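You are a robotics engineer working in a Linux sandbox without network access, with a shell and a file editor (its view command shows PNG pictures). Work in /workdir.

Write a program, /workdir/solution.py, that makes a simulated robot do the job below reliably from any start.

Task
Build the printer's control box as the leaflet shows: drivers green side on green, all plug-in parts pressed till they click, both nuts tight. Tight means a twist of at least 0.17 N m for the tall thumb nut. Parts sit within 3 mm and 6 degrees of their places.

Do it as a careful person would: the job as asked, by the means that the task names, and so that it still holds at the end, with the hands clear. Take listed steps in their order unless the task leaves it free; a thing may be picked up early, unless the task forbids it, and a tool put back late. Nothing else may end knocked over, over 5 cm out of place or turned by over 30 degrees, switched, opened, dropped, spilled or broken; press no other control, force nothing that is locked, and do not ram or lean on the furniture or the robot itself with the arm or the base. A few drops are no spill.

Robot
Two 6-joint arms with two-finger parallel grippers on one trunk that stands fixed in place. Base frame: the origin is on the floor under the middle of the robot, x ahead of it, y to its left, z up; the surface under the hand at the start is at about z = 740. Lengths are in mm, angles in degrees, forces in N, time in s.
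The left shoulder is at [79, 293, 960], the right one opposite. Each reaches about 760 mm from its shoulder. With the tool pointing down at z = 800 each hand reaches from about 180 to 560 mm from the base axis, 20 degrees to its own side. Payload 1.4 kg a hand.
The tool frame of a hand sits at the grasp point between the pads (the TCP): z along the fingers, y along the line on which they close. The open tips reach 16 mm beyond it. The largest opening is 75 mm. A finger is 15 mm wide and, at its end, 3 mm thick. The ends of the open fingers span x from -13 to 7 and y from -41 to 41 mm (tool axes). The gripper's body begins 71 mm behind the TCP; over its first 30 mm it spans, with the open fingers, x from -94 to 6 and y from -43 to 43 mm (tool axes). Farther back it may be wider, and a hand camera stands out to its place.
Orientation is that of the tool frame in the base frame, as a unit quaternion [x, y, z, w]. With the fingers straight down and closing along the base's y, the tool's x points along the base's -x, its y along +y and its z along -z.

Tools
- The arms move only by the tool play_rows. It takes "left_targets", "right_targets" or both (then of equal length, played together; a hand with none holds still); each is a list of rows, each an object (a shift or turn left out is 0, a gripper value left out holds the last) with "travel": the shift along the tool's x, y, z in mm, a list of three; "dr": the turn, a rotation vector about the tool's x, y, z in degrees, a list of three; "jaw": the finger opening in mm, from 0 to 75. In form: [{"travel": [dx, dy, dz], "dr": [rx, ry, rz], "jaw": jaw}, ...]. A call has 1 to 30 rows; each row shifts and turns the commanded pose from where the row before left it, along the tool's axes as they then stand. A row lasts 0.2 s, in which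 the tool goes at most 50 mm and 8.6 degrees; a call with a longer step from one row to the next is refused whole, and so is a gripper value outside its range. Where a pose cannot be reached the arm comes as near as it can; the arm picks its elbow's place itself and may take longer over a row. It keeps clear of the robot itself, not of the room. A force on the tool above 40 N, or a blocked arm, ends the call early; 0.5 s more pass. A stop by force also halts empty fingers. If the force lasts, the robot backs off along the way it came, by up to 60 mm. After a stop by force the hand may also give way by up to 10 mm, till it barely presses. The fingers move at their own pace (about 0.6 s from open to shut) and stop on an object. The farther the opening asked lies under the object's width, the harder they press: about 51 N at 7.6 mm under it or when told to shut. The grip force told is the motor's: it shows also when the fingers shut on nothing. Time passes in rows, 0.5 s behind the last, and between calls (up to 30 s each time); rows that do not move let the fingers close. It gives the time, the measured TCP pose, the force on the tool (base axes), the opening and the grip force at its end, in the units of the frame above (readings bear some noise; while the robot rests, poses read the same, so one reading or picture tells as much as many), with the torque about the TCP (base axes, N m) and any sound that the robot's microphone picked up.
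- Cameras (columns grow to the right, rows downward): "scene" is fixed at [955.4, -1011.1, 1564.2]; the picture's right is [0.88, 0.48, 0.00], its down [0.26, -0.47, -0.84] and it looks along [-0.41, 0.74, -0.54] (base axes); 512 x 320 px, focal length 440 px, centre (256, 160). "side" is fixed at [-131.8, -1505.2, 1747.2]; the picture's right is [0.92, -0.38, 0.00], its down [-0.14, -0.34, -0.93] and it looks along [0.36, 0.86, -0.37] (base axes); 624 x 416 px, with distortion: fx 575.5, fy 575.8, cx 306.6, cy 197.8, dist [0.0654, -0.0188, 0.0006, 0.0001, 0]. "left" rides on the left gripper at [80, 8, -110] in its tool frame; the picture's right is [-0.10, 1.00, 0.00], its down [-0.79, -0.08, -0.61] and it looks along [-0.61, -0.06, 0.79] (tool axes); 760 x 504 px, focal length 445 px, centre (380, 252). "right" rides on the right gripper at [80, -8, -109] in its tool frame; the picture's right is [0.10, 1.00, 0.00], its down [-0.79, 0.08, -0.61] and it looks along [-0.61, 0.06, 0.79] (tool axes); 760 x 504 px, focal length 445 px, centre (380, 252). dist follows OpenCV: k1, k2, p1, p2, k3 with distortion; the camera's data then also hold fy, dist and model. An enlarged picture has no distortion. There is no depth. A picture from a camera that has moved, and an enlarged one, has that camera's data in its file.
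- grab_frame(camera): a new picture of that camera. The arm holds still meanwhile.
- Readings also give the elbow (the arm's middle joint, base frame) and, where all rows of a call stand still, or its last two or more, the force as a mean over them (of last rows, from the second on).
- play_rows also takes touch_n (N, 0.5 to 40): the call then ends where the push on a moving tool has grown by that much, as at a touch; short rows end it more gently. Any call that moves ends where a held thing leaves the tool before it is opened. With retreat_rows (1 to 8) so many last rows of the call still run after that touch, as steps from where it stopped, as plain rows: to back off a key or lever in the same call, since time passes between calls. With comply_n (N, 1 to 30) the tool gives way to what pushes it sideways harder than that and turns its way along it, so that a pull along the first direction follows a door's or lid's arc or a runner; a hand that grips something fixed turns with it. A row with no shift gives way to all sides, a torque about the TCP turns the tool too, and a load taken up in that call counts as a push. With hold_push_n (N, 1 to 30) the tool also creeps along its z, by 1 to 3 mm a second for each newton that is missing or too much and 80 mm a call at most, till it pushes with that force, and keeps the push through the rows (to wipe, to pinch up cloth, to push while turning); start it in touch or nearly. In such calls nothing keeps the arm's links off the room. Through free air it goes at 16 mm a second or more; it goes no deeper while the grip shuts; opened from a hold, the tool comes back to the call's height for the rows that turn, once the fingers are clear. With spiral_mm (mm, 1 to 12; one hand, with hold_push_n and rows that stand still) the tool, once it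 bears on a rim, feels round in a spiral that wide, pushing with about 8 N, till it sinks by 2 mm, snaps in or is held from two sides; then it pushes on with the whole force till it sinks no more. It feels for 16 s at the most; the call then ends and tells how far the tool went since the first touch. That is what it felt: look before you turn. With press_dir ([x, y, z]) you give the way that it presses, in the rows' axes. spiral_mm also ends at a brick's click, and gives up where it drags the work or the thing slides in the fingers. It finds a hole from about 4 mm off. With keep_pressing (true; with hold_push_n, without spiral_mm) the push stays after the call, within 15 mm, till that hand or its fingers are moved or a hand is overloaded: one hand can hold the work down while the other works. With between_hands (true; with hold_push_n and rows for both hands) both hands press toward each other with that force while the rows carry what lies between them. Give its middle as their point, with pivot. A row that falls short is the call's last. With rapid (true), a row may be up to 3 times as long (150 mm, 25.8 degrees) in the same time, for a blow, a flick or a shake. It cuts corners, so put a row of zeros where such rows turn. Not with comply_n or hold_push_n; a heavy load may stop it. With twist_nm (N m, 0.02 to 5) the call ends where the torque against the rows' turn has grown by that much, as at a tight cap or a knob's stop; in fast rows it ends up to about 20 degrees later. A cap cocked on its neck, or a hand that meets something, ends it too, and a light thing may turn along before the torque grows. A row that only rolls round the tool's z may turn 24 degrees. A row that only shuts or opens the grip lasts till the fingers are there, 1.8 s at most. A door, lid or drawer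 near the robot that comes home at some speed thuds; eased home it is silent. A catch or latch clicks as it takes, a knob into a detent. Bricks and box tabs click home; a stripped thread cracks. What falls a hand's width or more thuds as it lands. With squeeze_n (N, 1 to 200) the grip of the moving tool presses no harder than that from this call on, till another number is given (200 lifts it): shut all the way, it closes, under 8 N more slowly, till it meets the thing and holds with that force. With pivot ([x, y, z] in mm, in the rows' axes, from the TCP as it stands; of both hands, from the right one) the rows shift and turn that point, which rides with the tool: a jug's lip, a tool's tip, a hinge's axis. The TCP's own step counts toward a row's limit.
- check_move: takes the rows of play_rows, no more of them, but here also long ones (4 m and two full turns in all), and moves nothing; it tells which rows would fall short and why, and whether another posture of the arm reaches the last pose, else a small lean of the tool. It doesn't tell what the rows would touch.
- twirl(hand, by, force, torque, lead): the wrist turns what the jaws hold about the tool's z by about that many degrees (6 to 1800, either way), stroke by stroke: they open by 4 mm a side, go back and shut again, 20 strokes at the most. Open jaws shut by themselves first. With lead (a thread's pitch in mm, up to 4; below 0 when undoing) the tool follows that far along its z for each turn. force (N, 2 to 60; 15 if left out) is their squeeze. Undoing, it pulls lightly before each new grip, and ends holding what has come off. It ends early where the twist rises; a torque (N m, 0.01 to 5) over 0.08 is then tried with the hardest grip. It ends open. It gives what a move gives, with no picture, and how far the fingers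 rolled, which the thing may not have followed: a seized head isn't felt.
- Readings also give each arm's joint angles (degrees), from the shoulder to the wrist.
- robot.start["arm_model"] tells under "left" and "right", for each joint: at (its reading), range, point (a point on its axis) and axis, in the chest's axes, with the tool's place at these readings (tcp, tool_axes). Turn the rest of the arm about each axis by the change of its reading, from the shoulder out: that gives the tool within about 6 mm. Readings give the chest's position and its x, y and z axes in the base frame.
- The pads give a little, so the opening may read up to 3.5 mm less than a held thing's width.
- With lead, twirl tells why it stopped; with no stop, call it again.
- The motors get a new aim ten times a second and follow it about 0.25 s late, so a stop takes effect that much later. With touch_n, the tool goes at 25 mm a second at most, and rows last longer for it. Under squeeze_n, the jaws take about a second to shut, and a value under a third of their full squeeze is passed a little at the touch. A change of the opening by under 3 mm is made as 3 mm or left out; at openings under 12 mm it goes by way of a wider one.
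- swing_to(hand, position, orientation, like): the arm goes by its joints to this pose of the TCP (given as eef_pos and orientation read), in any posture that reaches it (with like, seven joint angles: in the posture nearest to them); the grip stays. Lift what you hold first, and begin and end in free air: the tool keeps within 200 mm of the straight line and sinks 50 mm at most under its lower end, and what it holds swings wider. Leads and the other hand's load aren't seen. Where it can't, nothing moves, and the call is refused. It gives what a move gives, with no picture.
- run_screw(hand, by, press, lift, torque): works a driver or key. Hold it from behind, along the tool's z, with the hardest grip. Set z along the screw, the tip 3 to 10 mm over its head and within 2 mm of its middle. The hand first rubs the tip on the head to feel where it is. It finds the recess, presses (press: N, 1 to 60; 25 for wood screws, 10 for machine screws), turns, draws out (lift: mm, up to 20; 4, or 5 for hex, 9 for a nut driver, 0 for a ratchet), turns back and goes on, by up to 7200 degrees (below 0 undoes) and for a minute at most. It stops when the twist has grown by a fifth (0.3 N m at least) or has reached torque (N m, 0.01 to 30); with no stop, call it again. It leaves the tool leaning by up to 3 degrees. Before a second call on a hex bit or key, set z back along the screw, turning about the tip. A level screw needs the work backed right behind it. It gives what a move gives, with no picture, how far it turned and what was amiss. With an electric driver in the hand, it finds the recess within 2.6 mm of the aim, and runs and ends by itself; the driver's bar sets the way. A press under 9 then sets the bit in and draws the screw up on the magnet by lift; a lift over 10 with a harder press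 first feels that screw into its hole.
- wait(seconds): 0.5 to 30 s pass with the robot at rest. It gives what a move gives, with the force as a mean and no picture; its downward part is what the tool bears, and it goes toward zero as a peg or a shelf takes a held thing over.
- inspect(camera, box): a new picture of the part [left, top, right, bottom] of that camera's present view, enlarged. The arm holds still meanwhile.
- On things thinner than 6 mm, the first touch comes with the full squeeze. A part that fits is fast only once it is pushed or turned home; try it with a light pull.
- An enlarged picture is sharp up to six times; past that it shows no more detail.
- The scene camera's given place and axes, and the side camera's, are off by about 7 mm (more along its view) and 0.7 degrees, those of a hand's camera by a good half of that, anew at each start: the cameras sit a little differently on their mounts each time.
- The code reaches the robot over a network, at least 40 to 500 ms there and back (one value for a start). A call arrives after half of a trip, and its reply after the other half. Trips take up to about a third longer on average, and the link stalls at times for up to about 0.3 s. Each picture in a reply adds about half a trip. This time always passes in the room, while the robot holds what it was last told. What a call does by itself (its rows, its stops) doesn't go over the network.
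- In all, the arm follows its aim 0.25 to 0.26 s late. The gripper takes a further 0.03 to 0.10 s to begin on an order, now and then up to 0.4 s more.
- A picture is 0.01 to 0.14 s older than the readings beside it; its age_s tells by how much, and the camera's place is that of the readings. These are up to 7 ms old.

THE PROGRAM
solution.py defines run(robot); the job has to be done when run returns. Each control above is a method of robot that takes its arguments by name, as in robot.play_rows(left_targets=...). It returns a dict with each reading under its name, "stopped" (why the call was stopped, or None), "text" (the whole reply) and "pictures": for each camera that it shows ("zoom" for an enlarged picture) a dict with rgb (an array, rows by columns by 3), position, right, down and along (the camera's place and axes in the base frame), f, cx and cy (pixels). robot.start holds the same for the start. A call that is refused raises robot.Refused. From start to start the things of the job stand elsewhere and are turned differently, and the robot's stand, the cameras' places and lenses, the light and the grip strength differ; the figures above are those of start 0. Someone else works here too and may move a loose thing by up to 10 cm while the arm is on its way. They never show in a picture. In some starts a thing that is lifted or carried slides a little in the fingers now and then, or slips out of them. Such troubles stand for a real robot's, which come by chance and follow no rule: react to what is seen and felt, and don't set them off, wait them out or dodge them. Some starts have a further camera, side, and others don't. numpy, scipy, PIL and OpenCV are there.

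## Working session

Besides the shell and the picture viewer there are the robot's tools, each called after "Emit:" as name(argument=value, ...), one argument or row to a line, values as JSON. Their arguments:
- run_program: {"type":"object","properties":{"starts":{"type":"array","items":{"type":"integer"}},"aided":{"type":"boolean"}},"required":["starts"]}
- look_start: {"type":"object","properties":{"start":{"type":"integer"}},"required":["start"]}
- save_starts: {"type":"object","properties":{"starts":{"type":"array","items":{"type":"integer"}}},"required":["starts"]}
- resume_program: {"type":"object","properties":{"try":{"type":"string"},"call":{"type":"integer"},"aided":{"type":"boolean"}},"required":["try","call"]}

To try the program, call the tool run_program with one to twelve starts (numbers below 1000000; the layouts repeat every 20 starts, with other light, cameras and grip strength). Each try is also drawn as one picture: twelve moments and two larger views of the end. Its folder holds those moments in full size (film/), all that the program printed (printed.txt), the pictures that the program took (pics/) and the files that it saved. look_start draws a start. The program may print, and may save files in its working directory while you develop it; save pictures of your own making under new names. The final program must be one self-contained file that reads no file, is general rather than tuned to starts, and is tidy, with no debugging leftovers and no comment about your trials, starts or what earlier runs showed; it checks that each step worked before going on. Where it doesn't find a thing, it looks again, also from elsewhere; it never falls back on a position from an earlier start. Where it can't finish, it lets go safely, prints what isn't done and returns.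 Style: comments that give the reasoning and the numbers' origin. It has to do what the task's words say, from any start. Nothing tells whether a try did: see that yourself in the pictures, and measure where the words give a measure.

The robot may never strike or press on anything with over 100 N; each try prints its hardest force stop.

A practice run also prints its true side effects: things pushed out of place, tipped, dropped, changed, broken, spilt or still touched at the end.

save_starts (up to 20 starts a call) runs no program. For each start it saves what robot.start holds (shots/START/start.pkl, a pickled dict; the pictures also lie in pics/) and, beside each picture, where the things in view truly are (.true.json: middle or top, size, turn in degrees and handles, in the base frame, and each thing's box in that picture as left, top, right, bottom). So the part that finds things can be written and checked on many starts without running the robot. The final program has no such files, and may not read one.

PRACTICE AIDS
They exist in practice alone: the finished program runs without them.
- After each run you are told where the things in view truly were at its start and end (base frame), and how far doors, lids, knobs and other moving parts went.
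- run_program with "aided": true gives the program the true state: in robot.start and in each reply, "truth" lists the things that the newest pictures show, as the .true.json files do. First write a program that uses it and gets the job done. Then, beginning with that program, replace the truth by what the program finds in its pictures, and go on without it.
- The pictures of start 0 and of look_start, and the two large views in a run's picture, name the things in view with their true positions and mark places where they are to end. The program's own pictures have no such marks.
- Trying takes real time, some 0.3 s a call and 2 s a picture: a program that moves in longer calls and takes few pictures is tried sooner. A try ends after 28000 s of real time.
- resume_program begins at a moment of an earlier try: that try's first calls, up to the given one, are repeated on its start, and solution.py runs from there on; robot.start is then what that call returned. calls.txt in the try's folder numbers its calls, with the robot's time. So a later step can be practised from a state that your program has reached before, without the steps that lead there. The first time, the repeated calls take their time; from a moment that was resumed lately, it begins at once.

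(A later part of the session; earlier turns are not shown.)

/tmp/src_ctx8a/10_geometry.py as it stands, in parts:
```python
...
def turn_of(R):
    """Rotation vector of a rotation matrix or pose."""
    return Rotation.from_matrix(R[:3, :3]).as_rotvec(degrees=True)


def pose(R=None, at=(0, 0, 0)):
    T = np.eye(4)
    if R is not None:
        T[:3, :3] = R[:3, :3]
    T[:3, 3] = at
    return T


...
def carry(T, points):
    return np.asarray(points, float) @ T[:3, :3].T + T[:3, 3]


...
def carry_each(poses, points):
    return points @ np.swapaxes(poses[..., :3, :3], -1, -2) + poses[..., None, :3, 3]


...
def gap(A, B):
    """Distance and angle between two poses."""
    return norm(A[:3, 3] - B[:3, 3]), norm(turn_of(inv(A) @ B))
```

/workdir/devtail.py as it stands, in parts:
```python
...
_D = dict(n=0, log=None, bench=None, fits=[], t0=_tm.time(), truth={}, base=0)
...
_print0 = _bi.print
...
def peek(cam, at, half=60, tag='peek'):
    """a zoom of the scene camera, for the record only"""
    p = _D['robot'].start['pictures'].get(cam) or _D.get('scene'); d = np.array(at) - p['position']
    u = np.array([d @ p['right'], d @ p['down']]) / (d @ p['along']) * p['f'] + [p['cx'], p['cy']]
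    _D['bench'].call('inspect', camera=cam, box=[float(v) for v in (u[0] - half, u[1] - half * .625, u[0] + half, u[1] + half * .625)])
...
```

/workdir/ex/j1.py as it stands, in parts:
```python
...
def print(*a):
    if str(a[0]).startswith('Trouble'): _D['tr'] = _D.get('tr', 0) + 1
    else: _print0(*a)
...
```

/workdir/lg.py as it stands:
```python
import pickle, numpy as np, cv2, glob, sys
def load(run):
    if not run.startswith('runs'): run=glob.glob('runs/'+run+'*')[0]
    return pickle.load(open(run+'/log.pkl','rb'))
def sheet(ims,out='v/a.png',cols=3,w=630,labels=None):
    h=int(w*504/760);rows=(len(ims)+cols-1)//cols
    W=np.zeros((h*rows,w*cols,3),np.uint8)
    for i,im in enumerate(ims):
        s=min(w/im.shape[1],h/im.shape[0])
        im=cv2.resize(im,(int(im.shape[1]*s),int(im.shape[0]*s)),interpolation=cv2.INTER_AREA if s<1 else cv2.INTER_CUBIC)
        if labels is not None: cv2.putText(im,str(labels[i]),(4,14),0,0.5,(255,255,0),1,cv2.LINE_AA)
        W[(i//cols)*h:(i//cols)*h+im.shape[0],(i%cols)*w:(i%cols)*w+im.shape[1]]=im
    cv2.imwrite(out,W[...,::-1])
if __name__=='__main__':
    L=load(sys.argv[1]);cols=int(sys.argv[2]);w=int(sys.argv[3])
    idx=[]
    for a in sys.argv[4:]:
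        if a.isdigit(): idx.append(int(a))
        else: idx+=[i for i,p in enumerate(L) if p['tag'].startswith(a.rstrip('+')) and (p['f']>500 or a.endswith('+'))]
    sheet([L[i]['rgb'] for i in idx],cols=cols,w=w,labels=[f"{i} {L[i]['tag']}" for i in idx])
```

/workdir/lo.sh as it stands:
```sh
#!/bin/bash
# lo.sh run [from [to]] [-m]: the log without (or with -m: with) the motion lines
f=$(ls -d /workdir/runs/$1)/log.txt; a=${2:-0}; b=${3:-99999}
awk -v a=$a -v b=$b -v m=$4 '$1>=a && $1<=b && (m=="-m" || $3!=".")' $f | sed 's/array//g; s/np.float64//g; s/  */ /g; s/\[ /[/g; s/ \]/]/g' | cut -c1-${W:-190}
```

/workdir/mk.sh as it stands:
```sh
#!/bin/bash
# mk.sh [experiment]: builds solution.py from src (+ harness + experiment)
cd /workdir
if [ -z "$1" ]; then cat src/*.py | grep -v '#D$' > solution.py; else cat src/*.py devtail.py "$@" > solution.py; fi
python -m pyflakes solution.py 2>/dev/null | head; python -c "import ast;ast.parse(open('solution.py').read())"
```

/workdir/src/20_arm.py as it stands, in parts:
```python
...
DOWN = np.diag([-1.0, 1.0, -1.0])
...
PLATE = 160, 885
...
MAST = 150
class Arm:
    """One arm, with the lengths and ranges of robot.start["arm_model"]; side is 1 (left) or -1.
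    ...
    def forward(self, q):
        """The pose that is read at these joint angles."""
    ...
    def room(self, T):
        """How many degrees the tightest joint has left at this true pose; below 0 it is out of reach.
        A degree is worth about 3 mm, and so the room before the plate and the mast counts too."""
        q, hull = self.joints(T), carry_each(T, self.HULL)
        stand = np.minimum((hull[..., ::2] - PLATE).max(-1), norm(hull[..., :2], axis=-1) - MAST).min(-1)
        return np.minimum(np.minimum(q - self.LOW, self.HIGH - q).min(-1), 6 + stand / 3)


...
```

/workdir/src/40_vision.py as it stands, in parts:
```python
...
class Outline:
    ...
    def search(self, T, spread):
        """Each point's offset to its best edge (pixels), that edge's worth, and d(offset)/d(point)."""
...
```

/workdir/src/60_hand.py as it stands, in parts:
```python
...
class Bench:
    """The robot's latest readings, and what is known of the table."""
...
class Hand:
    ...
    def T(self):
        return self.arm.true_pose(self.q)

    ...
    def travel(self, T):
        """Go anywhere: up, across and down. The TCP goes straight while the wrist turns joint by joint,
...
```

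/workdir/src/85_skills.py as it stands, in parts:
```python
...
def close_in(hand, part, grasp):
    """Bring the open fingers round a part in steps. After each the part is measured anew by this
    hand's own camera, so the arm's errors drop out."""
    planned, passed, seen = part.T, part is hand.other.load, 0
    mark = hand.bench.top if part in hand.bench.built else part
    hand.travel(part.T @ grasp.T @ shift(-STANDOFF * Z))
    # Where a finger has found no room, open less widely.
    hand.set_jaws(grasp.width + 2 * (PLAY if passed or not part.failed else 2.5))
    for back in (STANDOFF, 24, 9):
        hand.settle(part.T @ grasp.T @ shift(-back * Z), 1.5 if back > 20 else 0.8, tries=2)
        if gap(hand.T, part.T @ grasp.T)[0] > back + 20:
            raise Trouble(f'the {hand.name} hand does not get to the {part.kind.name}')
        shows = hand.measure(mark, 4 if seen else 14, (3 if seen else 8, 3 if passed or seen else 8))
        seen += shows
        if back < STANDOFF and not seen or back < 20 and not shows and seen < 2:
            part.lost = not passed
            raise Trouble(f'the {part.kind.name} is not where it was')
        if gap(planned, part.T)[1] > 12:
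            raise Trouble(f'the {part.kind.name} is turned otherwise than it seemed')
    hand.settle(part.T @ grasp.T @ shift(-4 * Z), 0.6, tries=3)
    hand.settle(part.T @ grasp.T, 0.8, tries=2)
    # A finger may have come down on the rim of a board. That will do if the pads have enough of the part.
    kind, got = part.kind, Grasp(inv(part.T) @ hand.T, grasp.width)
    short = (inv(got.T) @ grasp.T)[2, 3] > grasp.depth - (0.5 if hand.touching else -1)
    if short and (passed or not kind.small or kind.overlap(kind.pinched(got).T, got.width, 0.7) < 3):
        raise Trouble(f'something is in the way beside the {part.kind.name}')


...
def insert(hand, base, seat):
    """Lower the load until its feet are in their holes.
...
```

```bash
cd /workdir && W=170 ./lo.sh 024_start10 100 | head -30; for s in 0 2 4 7 9 11 12 13 14; do echo "=== $s"; ./lo.sh 024_start$s | grep -E "TROUBLE|SKIP|checkpoint.*(done|staged)" | sed 's/== checkpoint [0-9]* //; s/TROUBLE //; s/something is in the way beside/in way:/; s/motor //; s/the //g' | cut -c1-70 | awk '{k=$0; sub(/^ *[0-9]+ [0-9]+ /,"",k); if(k==p){printf " %s",$1}else{printf "\n%s",$0}; p=k}' | tr '\n' ';' ; echo; done
```

```text
 101 279 measure l case OK q0.60 a0.98 n419 moved(tool) [1.5 0.6 -0.8] [-0.2 0.1 -0.1] vs truth [1.7 1.5 -1.] yaw -90/-90 tilt 0/0 
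 104 282 measure l case OK q0.65 a0.98 n369 moved(tool) [-0.7 -1.5 1.7] [0.3 0. -0.] vs truth [0.4 -0.3 -1.9] yaw -90/-90 tilt 0/0 
 117 302 TROUBLE the left hand does not follow
 118 303 TROUBLE the left hand does not follow
 119 304 TROUBLE the left hand does not follow
 120 305 TROUBLE the left hand does not follow
 121 306 TROUBLE the left hand does not follow
 122 307 TROUBLE the left hand does not follow
 123 308 TROUBLE the left hand does not follow
 124 309 TROUBLE the left hand does not follow
 125 310 TROUBLE the left hand does not follow
 126 311 TROUBLE the left hand does not follow
 127 312 TROUBLE the left hand does not follow
 128 313 TROUBLE the left hand does not follow
 129 314 TROUBLE the left hand does not follow
 130 315 TROUBLE the left hand does not follow
 130 315 SKIP Trouble('gave up after 14 tries') 
=== 0
; 144 352 staged; 211 462 done 1; 276 573 done 2; 354 692 done 3; 374 723 driver slipped in right hand; 385 747 driver is not where it was; 459 857 done 4; 529 959 done 5; 571 1030 done 6; 575 1058 fuse is turned otherwise than it seemed 581 586 590; 618 1124 fuse is not where it was; 744 1296 fuse has turned in right hand; 765 1342 left hand missed fuse; 769 1347 left hand was stopped: stopped in row 3 (left hand): force o; 779 1373 fuse could not be turned in hands; 852 1479 fuse does not find its place; 891 1557 done 7;1038 1760 hood does not sit in its place;1368 2161 hood does not find its place;1607 2457 SKIP Late() 
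=== 2
; 89 260 staged; 145 369 done 1; 246 549 done 2; 315 692 done 3; 387 841 done 4; 394 862 driver is not where it was 407 424 439 455 467 483 499 512 526 540 555 570 586; 586 1282 SKIP Trouble('gave up after 14 tries') ; 587 1286 done 5; 631 1376 done 6; 693 1493 done 7; 747 1586 done 8;1092 2211 done 9;1097 2224 thumb nut is turned otherwise than it seemed 1101;1263 2622 done 10
=== 4
; 122 283 staged; 184 378 done 1; 265 498 done 2; 297 577 left hand does not follow; 348 656 done 3; 422 770 done 4; 485 873 done 5; 496 897 in way: terminal block 505 518; 520 923 right hand does not follow; 532 936 in way: terminal block 543; 549 961 right hand was stopped: stopped in row 7 (right hand): force ; 551 963 right hand was stopped: stopped in row 3 (right hand): force ; 572 990 terminal block has slid in right hand; 618 1071 done 6; 627 1102 fuse is not where it was; 721 1228 done 7; 807 1341 hood does not sit in its place; 860 1414 done 8;1094 1892 done 9;1269 2202 box has moved;1351 2352 right hand was stopped: stopped in row 6 (right hand): force;1353 2354 right hand does not follow 1355 1357 1358 1359 1361;1371 2382 left hand does not bear where it should 1381 1392 1404 1415 1427;1427 2471 SKIP Trouble('gave up after 14 tries') ;1427 2471 done 10
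=== 7
; 119 261 card could not be seen well enough to calibrate arms; 193 463 left hand does not follow; 227 525 staged; 270 605 done 1; 329 710 done 2; 402 824 done 3; 477 933 done 4; 570 1070 done 5; 636 1182 done 6; 650 1220 in way: fuse; 909 1560 done 7;1010 1696 hood does not sit in its place 1064 1147 1199 1258;1273 2018 in way: hood;1317 2065 hood does not sit in its place 1366 1413 1503 1562;1623 2462 SKIP Late() 
=== 9
; 91 242 staged; 152 350 done 1; 158 376 driver is not where it was; 230 494 done 2; 293 608 done 3; 366 734 done 4; 431 838 done 5; 489 934 done 6; 495 960 fuse is turned otherwise than it seemed; 630 1175 done 7; 674 1258 done 8; 868 1697 done 9;1049 2088 done 10
=== 11
; 98 291 staged; 175 433 done 1; 247 619 done 2; 312 752 done 3; 328 788 driver slipped in right hand; 396 919 done 4; 407 944 driver is not where it was; 507 1158 done 5; 602 1352 done 6; 641 1441 fuse slipped in left hand; 740 1619 fuse has turned in left hand; 745 1639 fuse has slid in left hand; 779 1704 fuse is not where it was; 787 1723 fuse has slid in right hand; 804 1757 fuse is not where it was 820; 891 1914 fuse has turned in right hand; 908 1955 fuse is not where it was 922 937 949; 967 2084 fuse is turned otherwise than it seemed 972; 972 2097 SKIP Trouble('gave up after 14 tries') ; 973 2100 done 7; 976 2106 case is not where it was;1022 2196 done 8;1217 2679 done 9
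=== 12
; 81 214 staged; 126 291 done 1; 187 399 done 2; 261 520 done 3; 325 637 done 4; 389 741 done 5; 487 884 done 6; 491 902 fuse is turned otherwise than it seemed; 501 911 in way: fuse 512 522; 598 1045 done 7; 650 1135 done 8; 854 1572 done 9;1058 1973 done 10
=== 13
; 114 300 staged; 335 600 card does not find its place; 365 654 done 1; 432 763 done 2; 492 870 done 3; 556 972 done 4; 568 996 driver is not where it was; 575 1016 right hand does not follow 578 581 584 587 590 593 596 599 602 605 608 611; 611 1092 SKIP Trouble('gave up after 14 tries') ; 612 1093 done 5; 687 1216 done 6; 695 1238 left hand does not get to fuse; 699 1252 right hand does not follow; 703 1264 left hand does not follow; 706 1272 right hand does not follow; 709 1284 left hand does not follow; 712 1296 right hand does not follow; 715 1308 left hand does not follow; 725 1321 left hand does not get to fuse; 730 1337 right hand does not follow 733 736 739 742 745; 745 1376 SKIP Trouble('gave up after 14 tries') ; 746 1378 done 7; 848 1514 done 8;1068 1973 done 9;1281 2393 done 10
=== 14
; 172 489 staged; 183 532 card is not where it was; 250 651 done 1; 268 697 driver slipped in right hand; 349 849 done 2; 431 992 done 3; 498 1133 done 4; 573 1312 done 5; 581 1340 right hand does not get to terminal block; 622 1412 terminal block has slid in left hand 628; 640 1463 right hand does not get to terminal block; 653 1494 terminal block is not where it was; 677 1541 right hand missed terminal block; 681 1548 right hand was stopped: stopped in row 4 (right hand): force; 704 1595 right hand missed terminal block; 707 1600 right hand was stopped: stopped in row 4 (right hand): force; 751 1698 terminal block is not where it was; 759 1718 terminal block has slid in left hand; 781 1774 right hand missed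 terminal block; 785 1781 right hand was stopped: stopped in row 5 (right hand): force; 804 1826 terminal block is not where it was; 804 1826 SKIP Trouble('gave up after 14 tries') ; 812 1852 done 6; 845 1917 fuse is not where it was; 918 2057 done 7;1003 2198 hood does not sit in its place 1093;1136 2464 hood is not to be found again;1214 2592 hood does not sit in its place 1301;1327 2826 hood has turned in right hand;1380 2914 hood does not sit in its place;1403 2959 SKIP Late() 
```

```bash
cd /workdir && W=150 ./lo.sh 024_start10 110 119 -m; W=150 ./lo.sh 024_start13 556 578 -m;  W=150 ./lo.sh 024_start13 687 703 -m; W=150 ./lo.sh 024_start7 191 194 -m;  W=150 ./lo.sh 024_start4 294 299 -m; W=150 ./lo.sh 024_start4 518 521 -m
```

```text
 110 289 . l 1 d [0 0 0] [0] {'squeeze_n': 200} at [612.4 190.2 757.1] F [-2.8 0.7 1.8] w 23.5 
 111 296 . l 30 d [95.4 -284.3 -155.7] at [313.3 42.6 762.] F [0.5 2.2 3.8] w 23.5 
 112 297 . l 1 d [0 0 0] at [313.5 42.4 762.1] F [0.2 1.2 3.5] w 23.5 
 113 298 . l 2 d [3.8 -1.4 -4.1] at [311.3 39.7 762.3] F [0.3 0.2 3.8] w 23.5 
 114 299 . l 5 d [0 0 0] {'comply_n': 1} at [310.4 38.7 762.5] F [1.2 2.3 1.9] w 23.5 
 115 300 . l 1 d [0 0 0] [50.0] at [304.9 46.5 764.5] F [-1.1 1.8 3.4] w 50.2 
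 116 301 . l 5 d [-2. -0.7 -45.2] at [302.1 38.4 765.1] F [0.2 1.2 1.] w 50.4 left hand out of reach, approached as far as the arm can: row 1 (row 1: 
 117 302 . l 13 d [-93.7 40.2 -181.3] at [301.3 36.5 765.] F [-0.3 -0.1 0.4] w 50.4 left hand out of reach, approached as far as the arm can: row 1 (r
 117 302 TROUBLE the left hand does not follow
 118 303 . l 13 d [-94.3 40.4 -181.4] at [301.3 36.5 765.] F [-0.1 0.7 0.5] w 50.4 left hand out of reach, approached as far as the arm can: row 1 (ro
 118 303 TROUBLE the left hand does not follow
 119 304 . l 13 d [-94.3 40.4 -181.4] at [301.3 36.5 765.] F [-1.1 0.3 0.2] w 50.4 left hand out of reach, approached as far as the arm can: row 1 (ro
 119 304 TROUBLE the left hand does not follow
 556 972 measure l motor driver OK q0.63 a0.91 n541 moved(tool) [-1.8 1. -2.1] [-0.4 0. 0.4] vs truth [-0.2 1.4 -0.8] yaw 38/38 tilt 1/0 v1.75
 556 972 sits motor driver 0.7 0.4 [0.1 0.4 0.6] [0.3 -0.3 -0.1]
 556 972 == checkpoint 556 done 4
 556 972 pick motor driver 30.1 right [173.9 -214.6 749.9] w14 pad[-0. 0. 12.] a-75
 557 980 . l 14 d [251.7 193. -177.3] at [242.8 446.5 972.1] F [-0.3 -0.5 -0.5] w 21.0 
 558 984 . r 14 d [80.9 174.4 189.9] at [197.3 -228.3 801.] F [0. -1.6 0.9] w 28.8 
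 559 984 . r 1 d [0 0 0] [21.869999999999997] at [196.9 -228. 801.] F [0.1 -0.1 0.6] w 21.8 
 560 985 . r 2 d [-2.5 1.5 2.6] at [198.6 -228.1 797.5] F [-0.6 -0.5 0.1] w 21.8 
 561 985 measure r motor driver OK q0.48 a0.89 n653 moved(tool) [3.3 -0. 2.1] [-0.2 0.7 -0.3] vs truth [-3.4 -1.6 1.2] yaw 149/149 tilt 97/96 v0.14
 562 990 . r 3 d [3.1 0.7 23.] at [191.1 -223.3 776.3] F [0.5 -1.3 -0.1] w 21.8 
 563 991 . r 2 d [2.2 0.1 0.] at [189.2 -222.1 775.4] F [-0.2 -0.4 0.9] w 21.8 
 564 991 measure r motor driver BAD q0.03 a0.05 n712 moved(tool) [0.1 -0.2 0.] [-0.3 0.1 0.1] vs truth [-3.6 -1.7 1.2] yaw 147/149 tilt 97/96 v0.14
 565 993 . r 2 d [0.6 0.4 13.3] at [184.3 -218.4 762.4] F [0. 0.6 0.] w 21.8 
 566 994 . r 2 d [-0.6 -0.3 -1.] at [186.7 -218.9 762.7] F [-0.9 -0.2 0.8] w 21.8 
 567 994 measure r motor driver BAD q0.02 a0.02 n655 moved(tool) [-0.1 0. -0.1] [-0.1 0. -0.1] vs truth [-3.3 -1.6 1.2] yaw 148/149 tilt 97/96 v0.14
 568 996 . r 5 d [-0.6 -1.1 -44.8] at [199.7 -226.8 804.9] F [0.4 -0.4 -0.4] w 21.8 
 568 996 TROUBLE the motor driver is not where it was
 569 1002 . r 24 d [-0.5 47.6 -192.1] at [281.6 -302.4 972.4] F [-0.3 -0.2 -0.6] w 21.8 
 570 1003 . r 1 d [0 0 0] [75.0] at [281.5 -302.6 973.2] F [-0.6 -0.5 1.3] w 75.0 
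 572 1003 identify r motor driver OK [175.2 -215.7 751.4] q0.56 a0.88 n651 low 3 vs truth [-3.1 -2. 2.7] yaw 155/149 tilt 97/96
 572 1003 pick motor driver 45.5 right [170.9 -213. 750.7] w20 pad[0.5 -0. -0.1] a-75
 573 1013 . r 24 d [-4. -66.6 203.5] at [185.3 -216.5 875.6] F [0.2 0. 0.2] w 75.0 right hand out of reach, approached as far as the arm can: row 21 (
 574 1015 . swing_to r 0 d [0 0 0] {'position': [250.0, -440.0, 970.0], 'orientation': [0, 1, 0, 0], 'like': [-30.891686407174134, 0.17693438347348225
 575 1016 . r 5 d [0.6 -0.9 -45.] at [249. -439.8 1014.8] F [0.3 0.9 -0.3] w 75.0 
 575 1016 TROUBLE the right hand does not follow
 575 1016 pick motor driver 53.4 right [170.9 -213. 750.7] w14 pad[0. -0. 12.] a-75
 576 1020 . r 16 d [65.7 179.1 238.3] at [194.1 -228.1 870.4] F [1.1 -0.1 0.5] w 75.0 right hand out of reach, approached as far as the arm can: row 1
 577 1021 . swing_to r 0 d [0 0 0] {'position': [250.0, -440.0, 970.0], 'orientation': [0, 1, 0, 0], 'like': [-30.891686407174134, 0.17693438347348225
 578 1022 . r 5 d [0.6 -0.9 -45.] at [249.8 -440.2 1014.9] F [-0.8 0.2 -1.3] w 75.0 
 578 1022 TROUBLE the right hand does not follow
 578 1022 pick motor driver 68.9 right [170.9 -213. 750.7] w20 pad[0.5 -0. -0.1] a-75
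 687 1216 measure l terminal block OK q0.74 a0.96 n179 moved(tool) [-0.8 -1.2 -2.5] [0.3 -1. 0.1] vs truth [-1.3 -0.6 -1.3] yaw 38/38 tilt 0/0 
 687 1216 sits terminal block 1.1 0.7 [0.6 -0.1 -0.9] [-0.2 -0.6 -0.2]
 687 1216 == checkpoint 687 done 6
 687 1216 pick fuse 52.3 left [205.7 -122.1 743.9] w19 pad[0. 1. 8.] a-90
 688 1232 . l 30 d [70.3 -198.8 10.4] at [196.7 -138.8 819.4] F [0.3 -0.8 0.2] w 19.0 left hand out of reach, approached as far as the arm can: row 29
 689 1233 . l 1 d [0 0 0] [27.0] at [197.5 -138.2 819.6] F [-0.5 -0.3 -0.1] w 27.0 
 690 1234 . l 2 d [-2.8 1. 13.] at [197.7 -139.3 818.1] F [-0.2 3.4 0.] w 27.0 left hand out of reach, approached as far as the arm can: row 1 (row 1:
 691 1234 . l 2 d [-1.7 1. 11.5] at [197.6 -139.4 818.2] F [0. -0.3 0.] w 27.0 left hand out of reach, approached as far as the arm can: row 1 (row 1:
 692 1234 measure l fuse OK q0.50 a0.94 n134 moved(tool) [2.7 -2.6 -2.3] [-0.8 0.2 1.4] vs truth [-1.1 0.5 0.1] yaw -0/0 tilt 89/90 
 693 1236 . l 3 d [0.9 -3.3 30.] at [197.6 -139.4 818.2] F [-0.3 1.2 0.3] w 27.0 left hand out of reach, approached as far as the arm can: row 1 (row 
 694 1237 . l 3 d [0.9 -3.3 30.] at [197.6 -139.4 818.2] F [-0.3 0.8 0.1] w 27.0 left hand out of reach, approached as far as the arm can: row 1 (row 
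 695 1238 . l 5 d [-0.4 2. -45.] at [197.8 -136.2 857.6] F [0.8 0.3 -2.1] w 27.0 
 695 1238 TROUBLE the left hand does not get to the fuse
 695 1238 pick fuse 59.0 right [202.9 -119.5 746.1] w19 pad[0.2 1.5 0.8] a+104
 696 1244 . l 26 d [435. 285.7 -111.2] at [244.7 442.6 972.7] F [-0.4 0.4 -0.3] w 27.0 
 697 1249 . r 20 d [-170.9 275.4 124.4] at [191.2 -100.2 843.3] F [0.2 -0.1 0.5] w 30.5 right hand out of reach, approached as far as the arm can: row
 698 1251 . swing_to r 0 d [0 0 0] {'position': [250.0, -440.0, 970.0], 'orientation': [0, 1, 0, 0], 'like': [-30.891686407174134, 0.17693438347348225
 699 1252 . r 5 d [0.6 -1. -45.] at [249.1 -441.2 1015.5] F [0. 0.1 -0.6] w 30.5 
 699 1252 TROUBLE the right hand does not follow
 699 1252 pick fuse 71.1 left [202.9 -119.5 746.1] w19 pad[-0. 1. 8.] a-90
 700 1254 . r 5 d [2.2 5.4 47.3] at [246.8 -434.5 965.6] F [0.3 -1.4 -0.4] w 30.5 
 701 1260 . l 27 d [-410.4 -313.4 158.3] at [189.6 -141.9 842.4] F [-0.3 2.1 0.1] w 27.0 left hand out of reach, approached as far as the arm can: row
 702 1262 . swing_to l 0 d [0 0 0] {'position': [250.0, 440.0, 970.0], 'orientation': [0, 1, 0, 0], 'like': [-30.891686407174134, 0.17693438347348225,
 703 1264 . l 5 d [0.3 2. -45.] at [249.2 442.5 1014.6] F [-0.4 -0.9 -0.6] w 27.0 
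 703 1264 TROUBLE the left hand does not follow
 703 1264 pick fuse 77.0 right [202.9 -119.5 746.1] w19 pad[0.2 1.5 0.8] a+104
 191 460 . r 26 d [236.1 130.4 -0.6] at [252.1 -435.4 968.7] F [-0.4 0. -0.9] w 75.0 
 192 462 . l 12 d [152.8 -208.4 14.6] at [152.9 271.9 967.6] F [-0.2 -0.4 1.] w 75.0 left hand out of reach, approached as far as the arm can: row 8 (
 193 463 . swing_to l 0 d [0 0 0] {'position': [250.0, 440.0, 970.0], 'orientation': [0, 1, 0, 0], 'like': [-30.891686407174134, 0.17693438347348225, 
 193 463 TROUBLE the left hand does not follow
 194 466 . l 8 d [-113.6 -91.4 -20.3] at [362.9 344.4 988.3] F [-1.2 -0.2 -0.2] w 75.0 
 294 571 . l 30 d [-276.9 0.4 29.] at [291.2 78.2 998.9] F [-0.2 0.5 0.3] w 21.0 
 295 574 . l 11 d [-170. -125.8 48.] at [303. 3.6 907.7] F [0. 1.2 0.7] w 21.0 left hand out of reach, approached as far as the arm can: row 8 (row 8:
 296 576 . swing_to l 0 d [0 0 0] {'position': [250.0, 440.0, 970.0], 'orientation': [0, 1, 0, 0], 'like': [-30.891686407174134, 0.17693438347348225, 
 297 577 . l 5 d [0.5 0.2 -45.] at [248.2 441. 1014.3] F [-0.2 -0.4 -0.8] w 21.0 
 297 577 TROUBLE the left hand does not follow
 298 578 . r 4 d [5.7 19. -15.2] at [377.4 -20.8 923.1] F [0.1 0. 0.] w 19.5 
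 299 580 . r 3 d [-20.2 0.8 -7.] at [398.1 -19.3 927.8] F [-3. -0.5 0.8] w 19.5 
 518 919 . r 5 d [-1.1 -1. -45.] at [560. -170.5 795.7] F [0.2 -0.5 0.] w 28.3 
 518 919 TROUBLE something is in the way beside the terminal block
 518 919 pick terminal block 70.8 right [571.7 -183.7 740.9] w22 pad[0. 3.1 9.5] a+120
 519 922 . r 12 d [-75.4 -0.4 -2.8] at [575.1 -198.9 814.9] F [-7.8 0.3 26.6] w 28.6 
 520 923 . r 5 d [-0.6 -1.2 -45.] at [553.3 -221.6 830.9] F [-0.1 0.4 -0.6] w 28.3 
 520 923 TROUBLE the right hand does not follow
 520 923 pick terminal block 77.7 right [571.7 -183.7 740.9] w22 pad[0. 2.1 0.] a+75
 521 926 . r 11 d [76. 4.8 41.4] at [562.5 -170.3 801.3] F [0.2 0.4 1.6] w 28.3 
```

```bash
cd /workdir && for r in runs/02[24]_*; do grep -h "out of reach" $r/log.txt | sed 's/  */ /g' | sed -E 's/^ ?([0-9]+) .* at (\[[^]]*\]).*out of reach, approached as far as the arm can:/\1 \2/' | cut -c1-300 | awk -v r=${r#runs/} '{k=$0; gsub(/[-0-9. ]/,"",k); if(!(k in s)){print r, $0}; s[k]=1}'; done | head -40; sed -n 116,117p runs/024_start10/calls.txt | cut -c1-600
```

```text
022_start0 148 [ 536.8 -182.4 839.3] row 3 (row 3: joint 4 at its end (1 is at the shoulder); short by 6.0 mm and 3.0 degrees)
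022_start0 604 [ 336.9 -178.6 790.6] row 2 (row 2: the arm can't take that pose from this posture; short by 17.0 mm and 1.0 degrees)
022_start1 144 [425.4 15. 828. ] row 22 (row 22: joint 4 at its end (1 is at the shoulder); short by 3.0 mm and 4.0 degrees)
022_start1 148 [448.3 -6. 783.1] row 4 (row 4: the arm can't take that pose from this posture; short by 9.0 mm and 8.0 degrees)
022_start1 886 [ 554.9 -298.8 827.2] row 11 (row 11: joint 4 at its end (1 is at the shoulder); short by 1.0 mm and 4.0 degrees) | stops so far: 4, the hardest at 58 N
022_start1 1228 [154. 277. 965.4] row 8 (row 8: the arm would meet the robot's body; short by 31.0 mm and 3.0 degrees) | stops so far: 4, the hardest at 58 N
022_start2 168 [439.4 6.5 840.1] row 1 (row 1: joint 4, 6 at its end (1 is at the shoulder); short by 11.0 mm and 4.0 degrees)
022_start4 498 [ 527.3 -182.8 840.2] row 15 (row 15: joint 4 at its end (1 is at the shoulder); short by 2.0 mm and 4.0 degrees)
024_start10 116 [302.1 38.4 765.1] row 1 (row 1: the arm would meet the robot's body; short by 4.0 mm and 0.0 degrees)
024_start12 79 [246.3 282.9 948.5] row 14 (row 14: the arm would meet the robot's body; short by 4.0 mm and 2.0 degrees)
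024_start12 438 [409.6 -41.9 960.4] row 1 (row 1: joint 4 at its end (1 is at the shoulder); short by 4.0 mm and 1.0 degrees)
024_start13 573 [ 185.3 -216.5 875.6] row 21 (row 21: the arm would meet the robot's body; short by 8.0 mm and 0.0 degrees)
024_start14 575 [ 286.2 -308.5 807.1] row 11 (row 11: the arm would meet the robot's body; short by 14.0 mm and 0.0 degrees)
024_start14 640 [352.9 -9.1 812.4] row 5 (row 5: joint 4 at its end (1 is at the shoulder); short by 13.0 mm and 1.0 degrees)
024_start2 1097 [311.3 283.3 804.3] row 2 (row 2: the arm would meet the robot's body; short by 7.0 mm and 0.0 degrees)
024_start4 295 [303. 3.6 907.7] row 8 (row 8: the arm would meet the robot's body; short by 32.0 mm and 4.0 degrees) | the left forearm leant on something, up to 15 N
024_start4 550 [ 528.4 -175.1 755.3] row 1 (row 1: joint 4 at its end (1 is at the shoulder); short by 18.0 mm and 2.0 degrees) | stops so far: 1, the hardest at 54 N
024_start7 192 [152.9 271.9 967.6] row 8 (row 8: the arm would meet the robot's body; short by 27.0 mm and 5.0 degrees)
116 301.3 s play_rows
117 302.3 s play_rows
```

```bash
cd /workdir && python sh.py 024_start13 3 500 561 564 567 && cat sh.py
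```

```text
"""sh.py run cols width items...: items are call numbers (fit overlay if any, else the picture); pN = plain picture; a-b = range of fits"""
import sys,glob,cv2,numpy as np
from lg import sheet
run=glob.glob('/workdir/runs/'+sys.argv[1])[0];ims=[];lab=[]
def add(f,l=''): ims.append(cv2.imread(f)[...,::-1].copy());lab.append(l)
for a in sys.argv[4:]:
    if '-' in a:
        lo,hi=map(int,a.split('-'))
        for f in sorted(glob.glob(run+'/fits/*.jpg')):
            if lo<=int(f.split('/')[-1][:4])<=hi: add(f)
        continue
    n=int(a.lstrip('p'));fs=[] if a[0]=='p' else sorted(glob.glob(run+'/fits/%04d_*.jpg'%n))
    for f in fs: add(f)
    if not fs:
        for f in glob.glob(run+'/pics/%03d_*.png'%n)[:1]: add(f,n)
sheet(ims,'/workdir/v/a.png',int(sys.argv[2]),int(sys.argv[3]),lab)
```

View /workdir/v/a.png

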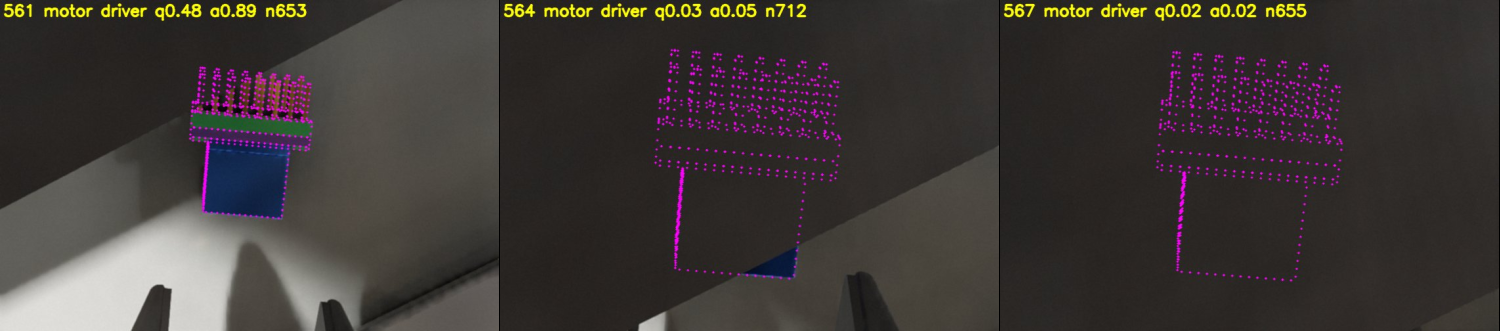

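```bash
cd /workdir && cat > ex/t.py <<'E'
import re
def run(robot):
    _D['robot'] = robot
    b = Bench(robot); rng = np.random.default_rng(int(abs(robot.start['left_eef_pos'][0]) * 10)); out = []
    _D['scene'] = robot.start['pictures']['scene']
    for h in b.hands: h.travel(h.rest)
    peek('scene', [60, 0, 1000], 130)
    if 'side' in robot.start['pictures']: peek('side', [60, 0, 1000], 150)
    t0 = _tm.time()
    for h in b.hands:
        h.other.travel(h.other.rest); s = h.arm.side
        h.travel(pose(DOWN, [330, 150 * s, 880]))
        for call in range(250):
            if _tm.time() - t0 > (200 if s > 0 else 400): break
            q, here, rows, qs, mm, dg = h.q, h.reading, [], [], 0, 0
            while len(rows) < 30:
                while True:
                    goal = rng.uniform(Arm.LOW, Arm.HIGH); T = h.arm.forward(goal); w = carry(T, -Arm.TOOL)
                    if 150 < T[0, 3] < 430 and -200 < T[1, 3] * s < 560 and 750 < T[2, 3] < 1010 and T[2, 2] < 0.3 and h.arm.room(T) > -8 and min(w[0], T[0, 3]) < 290: break
                n = int(np.abs(goal - q).max() / 14) + 1
                for k in range(1, n + 1):
                    qq = q + (goal - q) * k / n; T = h.arm.forward(qq); d, a = gap(here, T)
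                    if len(rows) >= 30 or mm + d > 3900 or dg + a > 700: break
                    st = inv(here) @ T; rows.append({'travel': st[:3, 3].tolist(), 'dr': turn_of(st).tolist()}); qs.append(qq); here = T; mm += d; dg += a
                else:
                    q = goal; continue
                break
            r = robot.check_move(**{h.name + '_targets': rows})
            out.append((s, h.q, np.array(qs), r['text']))
    _pk.dump(out, open('chk.pkl', 'wb'))
    _print0(len(out), out[0][3][:900])
E
./mk.sh ex/t.py
```

```text
(no output)
```

Emit:
run_program(
  starts=[0,13],
  aided=true,
)

```text
start 0: the program ran to its end; ended at 70 s after 458 calls; force stops 0; side effects: none; picture: runs/025_start0/film.png
truly, at the start (base frame, mm): controller case middle [560.0, 50.0, 754.0], turned -90.0 degrees; controller card middle [543.0, -188.0, 760.0], turned -13.0 degrees; fan hood middle [494.0, 377.0, 768.0], turned -105.0 degrees; motor driver middle [449.0, -290.0, 757.0], turned -75.0 degrees; motor driver middle [406.0, -347.0, 757.0], turned -7.0 degrees; motor driver middle [450.0, -318.0, 757.0], turned 61.0 degrees; motor driver middle [572.0, -282.0, 748.0], turned -150.0 degrees; flat fuse middle [362.0, -220.0, 749.0], turned -52.0 degrees; terminal block middle [401.0, -269.0, 757.0], turned -86.0 degrees; tall thumb nut middle [506.0, 180.0, 754.0], turned -73.0 degrees; tall thumb nut middle [353.0, 366.0, 756.0], turned 106.0 degrees; fan hood board middle [439.0, 330.0, 743.0], turned -90.0 degrees; circuit parts board middle [459.0, -235.0, 747.0], turned -86.0 degrees
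truly, at the end (base frame, mm): controller case middle [560.0, 50.0, 754.0], turned -90.0 degrees; controller card middle [543.0, -188.0, 760.0], turned -13.0 degrees; fan hood middle [494.0, 377.0, 768.0], turned -105.0 degrees; motor driver middle [449.0, -290.0, 757.0], turned -75.0 degrees; motor driver middle [406.0, -347.0, 757.0], turned -7.0 degrees; motor driver middle [450.0, -318.0, 757.0], turned 61.0 degrees; motor driver middle [572.0, -282.0, 748.0], turned -150.0 degrees; flat fuse middle [362.0, -220.0, 749.0], turned -52.0 degrees; terminal block middle [401.0, -269.0, 757.0], turned -86.0 degrees; tall thumb nut middle [506.0, 180.0, 754.0], turned -73.0 degrees; tall thumb nut middle [353.0, 366.0, 756.0], turned 106.0 degrees; circuit parts board middle [459.0, -235.0, 747.0], turned -86.0 degrees; fan hood board middle [439.0, 330.0, 743.0], turned -90.0 degrees
450 left hand would fall short: row 10, 11 (row 10: the arm would meet the robot's body; short by 17.0 mm and 11.0 degrees; another posture of the arm reaches the last pose)

start 13: the program ran to its end; ended at 82 s after 467 calls; force stops 0; side effects: none; picture: runs/025_start13/film.png
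truly, at the start (base frame, mm): controller case middle [391.0, 101.0, 754.0], turned 33.0 degrees; controller card middle [419.0, -131.0, 757.0], turned -46.0 degrees; fan hood middle [371.0, 417.0, 768.0], turned -138.0 degrees; motor driver middle [235.0, -318.0, 757.0], turned -139.0 degrees; motor driver middle [278.0, -297.0, 757.0], turned 117.0 degrees; motor driver middle [174.0, -211.0, 748.0], turned 149.0 degrees; motor driver middle [330.0, -292.0, 758.0], turned -91.0 degrees; flat fuse middle [206.0, -121.0, 746.0], turned 1.0 degrees; terminal block middle [234.0, -269.0, 751.0], turned 166.0 degrees; tall thumb nut middle [204.0, 214.0, 750.0], turned 52.0 degrees; tall thumb nut middle [223.0, 396.0, 753.0], turned -109.0 degrees; circuit parts board middle [310.0, -180.0, 747.0], turned -90.0 degrees; fan hood board middle [314.0, 406.0, 743.0], turned -82.0 degrees; control box leaflet middle [643.0, 130.0, 873.0], turned -92.0 degrees
truly, at the end (base frame, mm): controller case middle [391.0, 101.0, 754.0], turned 33.0 degrees; controller card middle [419.0, -131.0, 757.0], turned -46.0 degrees; fan hood middle [371.0, 417.0, 768.0], turned -138.0 degrees; motor driver middle [235.0, -318.0, 757.0], turned -139.0 degrees; motor driver middle [278.0, -297.0, 757.0], turned 117.0 degrees; motor driver middle [174.0, -211.0, 748.0], turned 149.0 degrees; motor driver middle [330.0, -292.0, 758.0], turned -91.0 degrees; flat fuse middle [206.0, -121.0, 746.0], turned 1.0 degrees; terminal block middle [234.0, -269.0, 751.0], turned 166.0 degrees; tall thumb nut middle [204.0, 214.0, 750.0], turned 52.0 degrees; tall thumb nut middle [223.0, 396.0, 753.0], turned -109.0 degrees; circuit parts board middle [310.0, -180.0, 747.0], turned -90.0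 degrees; fan hood board middle [314.0, 406.0, 743.0], turned -82.0 degrees; orange t-shirt middle [511.0, -472.0, 776.0], its own corners (two of the hem, then the upper outer ends) [[516.0, -551.0, 745.0], [507.0, -479.0, 745.0], [609.0, -422.0, 745.0], [434.0, -527.0, 745.0]], the middle of its top edge [534.0, -388.0, 749.0], 21% lying open; laundry bin middle [520.0, -475.0, 782.0], turned 0.0 degrees; control box leaflet middle [643.0, 130.0, 873.0], turned -92.0 degrees
459 left hand would fall short: row 5, 6, 7, 8, 9, 10, 11, 12, 13, 14, 15, 16, 17, 18, 19, 20 (row 5: the arm would meet the robot's body; short by 8.0 mm and 6.0 degrees; another posture of the arm reaches the last pose)
```

```bash
cd /workdir && ls runs/025_start*/pics; python - <<'E'
import glob,cv2,numpy as np
from lg import sheet
fs=sorted(glob.glob('runs/025_start*/pics/*zoom*.png'))
sheet([cv2.imread(f)[...,::-1].copy() for f in fs],'v/a.png',2,700,['']*len(fs))
import pickle,re,collections
c=collections.Counter()
for f in glob.glob('runs/025_start*/chk.pkl'):
    for s,q0,qs,t in pickle.load(open(f,'rb')):
        c[re.sub(r'[-0-9.,]+ ?','',t).replace('left','').replace('right','')[:110]]+=1
for k,v in c.most_common(12):print(v,k)
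E
```

```text
runs/025_start0/pics:
000_left.json
000_left.png
000_right.json
000_right.png
000_scene.json
000_scene.png
000_side.json
000_side.png
003_zoom.json
003_zoom.png
004_zoom.json
004_zoom.png

runs/025_start13/pics:
000_left.json
000_left.png
000_right.json
000_right.png
000_scene.json
000_scene.png
000_side.json
000_side.png
004_zoom.json
004_zoom.png
005_zoom.json
005_zoom.png
532  hand would fall short: row (row : the arm would meet the robot's body; short by mm and degrees; another postu
228  hand would fall short: row (row : the arm would meet the robot's body; short by mm and degrees; no clear post
149 every row is in reach
```

View /workdir/v/a.png

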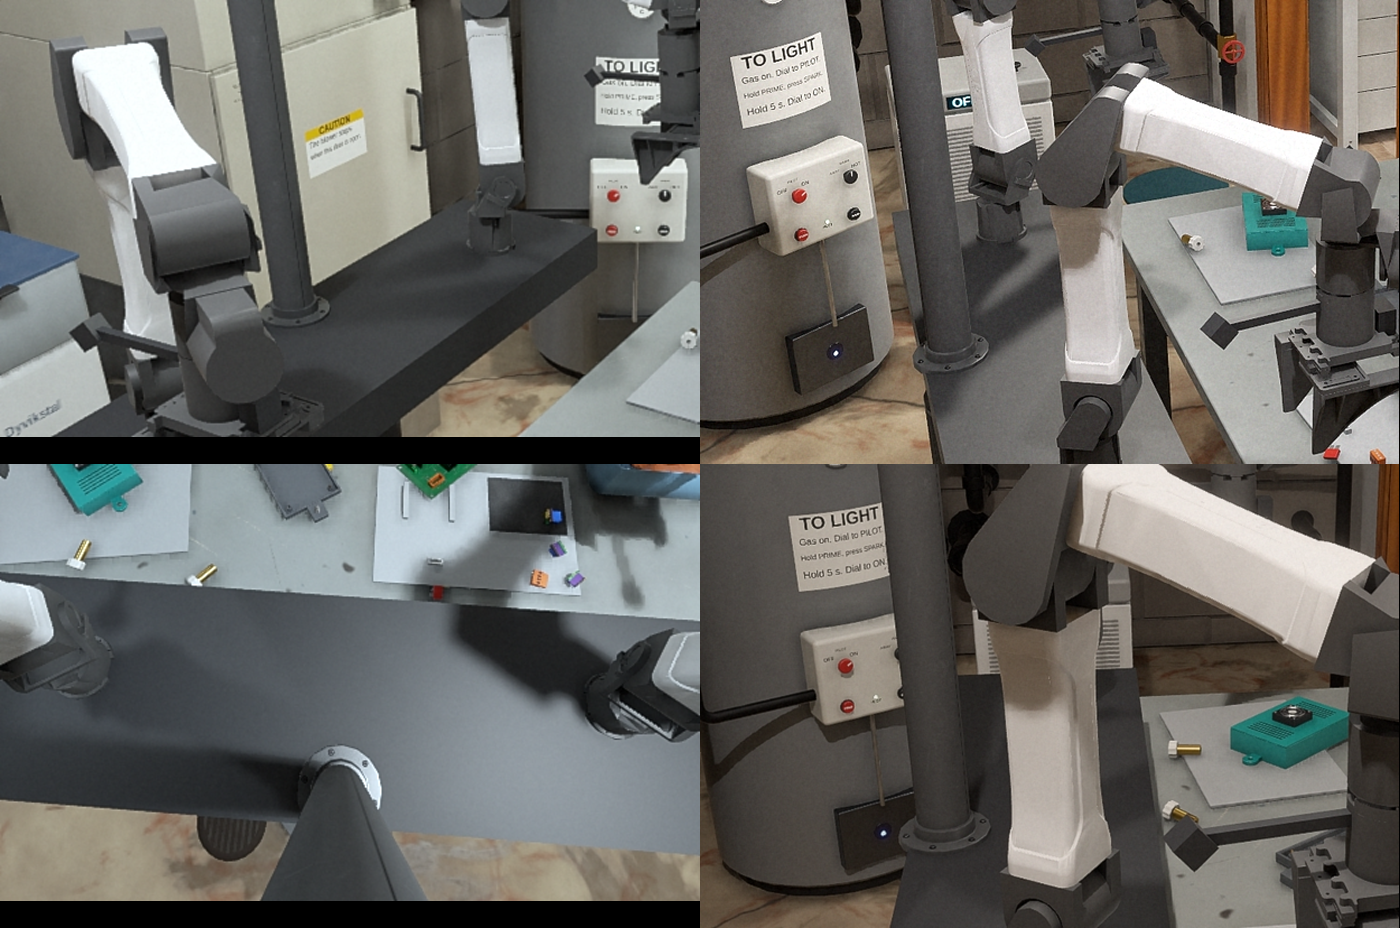

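```bash
cd /workdir && cat > /tmp/col.py <<'E'
import sys; sys.path.insert(0,'/workdir')
from dev import *
import re
from scipy.optimize import minimize
Q=[];S=[];Lb=[]
for f in glob.glob('/workdir/runs/025_start*/chk.pkl'):
    for s,q0,qs,t in pickle.load(open(f,'rb')):
        m=re.search(r'short: row ([\d, ]+) \(',t); bad=set(int(x)-1 for x in m.group(1).split(',')) if m else set()
        for i,q in enumerate(qs):
            if i in bad and (i-1) in bad: continue
            Q.append(q);S.append(s);Lb.append(i in bad)
Q,S,Lb=np.array(Q),np.array(S),np.array(Lb)
A={1:Arm(1),-1:Arm(-1)}
T=np.array([A[1].forward(q) for q in Q])   # mirrored to the left arm
pickle.dump((Q,S,Lb,T),open('/tmp/col.pkl','wb'))
print(len(Q),Lb.sum())
a=A[1]
hull=carry_each(T,a.HULL)
plate=(hull[...,::2]-PLATE).max(-1); mast=norm(hull[...,:2],axis=-1)-MAST
stand=np.minimum(plate,mast).min(1)
for lo,hi in ((-99,-30),(-30,-20),(-20,-10),(-10,0),(0,10),(10,20),(20,40),(40,999)):
    k=(stand>lo)&(stand<=hi);print(lo,hi,k.sum(),Lb[k].sum())
k=Lb&(stand>15)
for q,t in list(zip(Q[k],T[k]))[:25]: print(q.round(),'tcp',t[:3,3].round(),'cam',carry(t,[80,8,-110]).round(),'wr',carry(t,-a.TOOL).round())
E
python /tmp/col.py
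```

```text
18797 1017
-99 -30 153 53
-30 -20 215 57
-20 -10 405 109
-10 0 566 134
0 10 787 175
10 20 1028 129
20 40 2673 166
40 999 12970 194
[-37.   1. 145.  58.  77.  83.] tcp [200. 303. 851.] cam [258. 283. 973.] wr [204. 408. 988.]
[ -9. -52. 154.  24. 103.   2.] tcp [282. 370. 954.] cam [151. 331. 953.] wr [ 182.  319. 1085.]
[-54. -33. 152.  67.  51.  35.] tcp [199. 279. 934.] cam [ 133.  255. 1050.] wr [ 125.  390. 1042.]
[-43.  57. 150. -79.  20.  77.] tcp [360. 346. 793.] cam [233. 332. 840.] wr [238. 466. 812.]
[ 56.  28. 105.  47.  62.  -2.] tcp [173. -10. 848.] cam [179.  90. 940.] wr [262.  -4. 995.]
[ 10.  16. 150.  22.  63. -67.] tcp [217. 233. 755.] cam [221. 352. 822.] wr [260. 264. 919.]
[ 50. -76. 159.  56.  85. -43.] tcp [160. 208. 908.] cam [142. 336. 952.] wr [  92.  263. 1056.]
[  1. -53. 134.  80.  76. -56.] tcp [157. 293. 978.] cam [  93.  390. 1050.] wr [ 124.  299. 1147.]
[-38.  21. 149.  20.  59.  35.] tcp [240. 304. 781.] cam [188. 292. 906.] wr [220. 424. 902.]
[-27.  -1. 138.  75.  48. -26.] tcp [179. 252. 927.] cam [ 104.  332. 1008.] wr [ 228.  385. 1025.]
[-37. -25. 151.  30.  85. -10.] tcp [225. 412. 864.] cam [114. 370. 931.] wr [ 198.  402. 1034.]
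[ 41.  45. 107.  72.  57. -77.] tcp [176. 128. 794.] cam [279. 206. 837.] wr [302.  89. 904.]
[-35. -15. 152.  33.  97. -97.] tcp [192. 470. 845.] cam [153. 522. 965.] wr [ 203.  400. 1002.]
[ 19.  16. 136.  51.  93. -36.] tcp [201. 290. 821.] cam [206. 338. 948.] wr [281. 225. 958.]
[-35. -11. 145.  43.  79.  -0.] tcp [204. 362. 852.] cam [118. 338. 956.] wr [ 216.  410. 1017.]
[-36. -10. 136.  75.  47. -30.] tcp [195. 279. 939.] cam [  96.  342. 1008.] wr [ 207.  407. 1053.]
[ 14.  11. 135.  55.  86.  45.] tcp [190. 225. 840.] cam [163. 187. 968.] wr [285. 246. 982.]
[ 11.  21. 128.  63.  64. -34.] tcp [187. 223. 846.] cam [192. 319. 943.] wr [310. 253. 963.]
[ 33.  -6. 147.  43. 137.  -2.] tcp [242. 328. 888.] cam [141. 307. 976.] wr [219. 197. 997.]
[-27. -16. 152.  43.  74. -52.] tcp [185. 351. 835.] cam [103. 416. 922.] wr [ 203.  374. 1004.]
[ 40.  36. 120.  30.  41.  74.] tcp [195. -12. 827.] cam [205.  24. 958.] wr [308.  93. 902.]
[ 11. -34. 136.  65.  51. -17.] tcp [170. 181. 969.] cam [ 103.  290. 1017.] wr [ 200.  272. 1112.]
[-37. -51. 137.  77.  75.  30.] tcp [167. 302. 970.] cam [  87.  236. 1059.] wr [ 122.  347. 1130.]
[  8. -15. 143.  56. 136.  37.] tcp [207. 381. 906.] cam [127. 283. 957.] wr [ 236.  275. 1039.]
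[ 56. -52. 155.  29.  91.  -5.] tcp [183. 124. 935.] cam [120. 243. 949.] wr [ 126.  200. 1078.]
```

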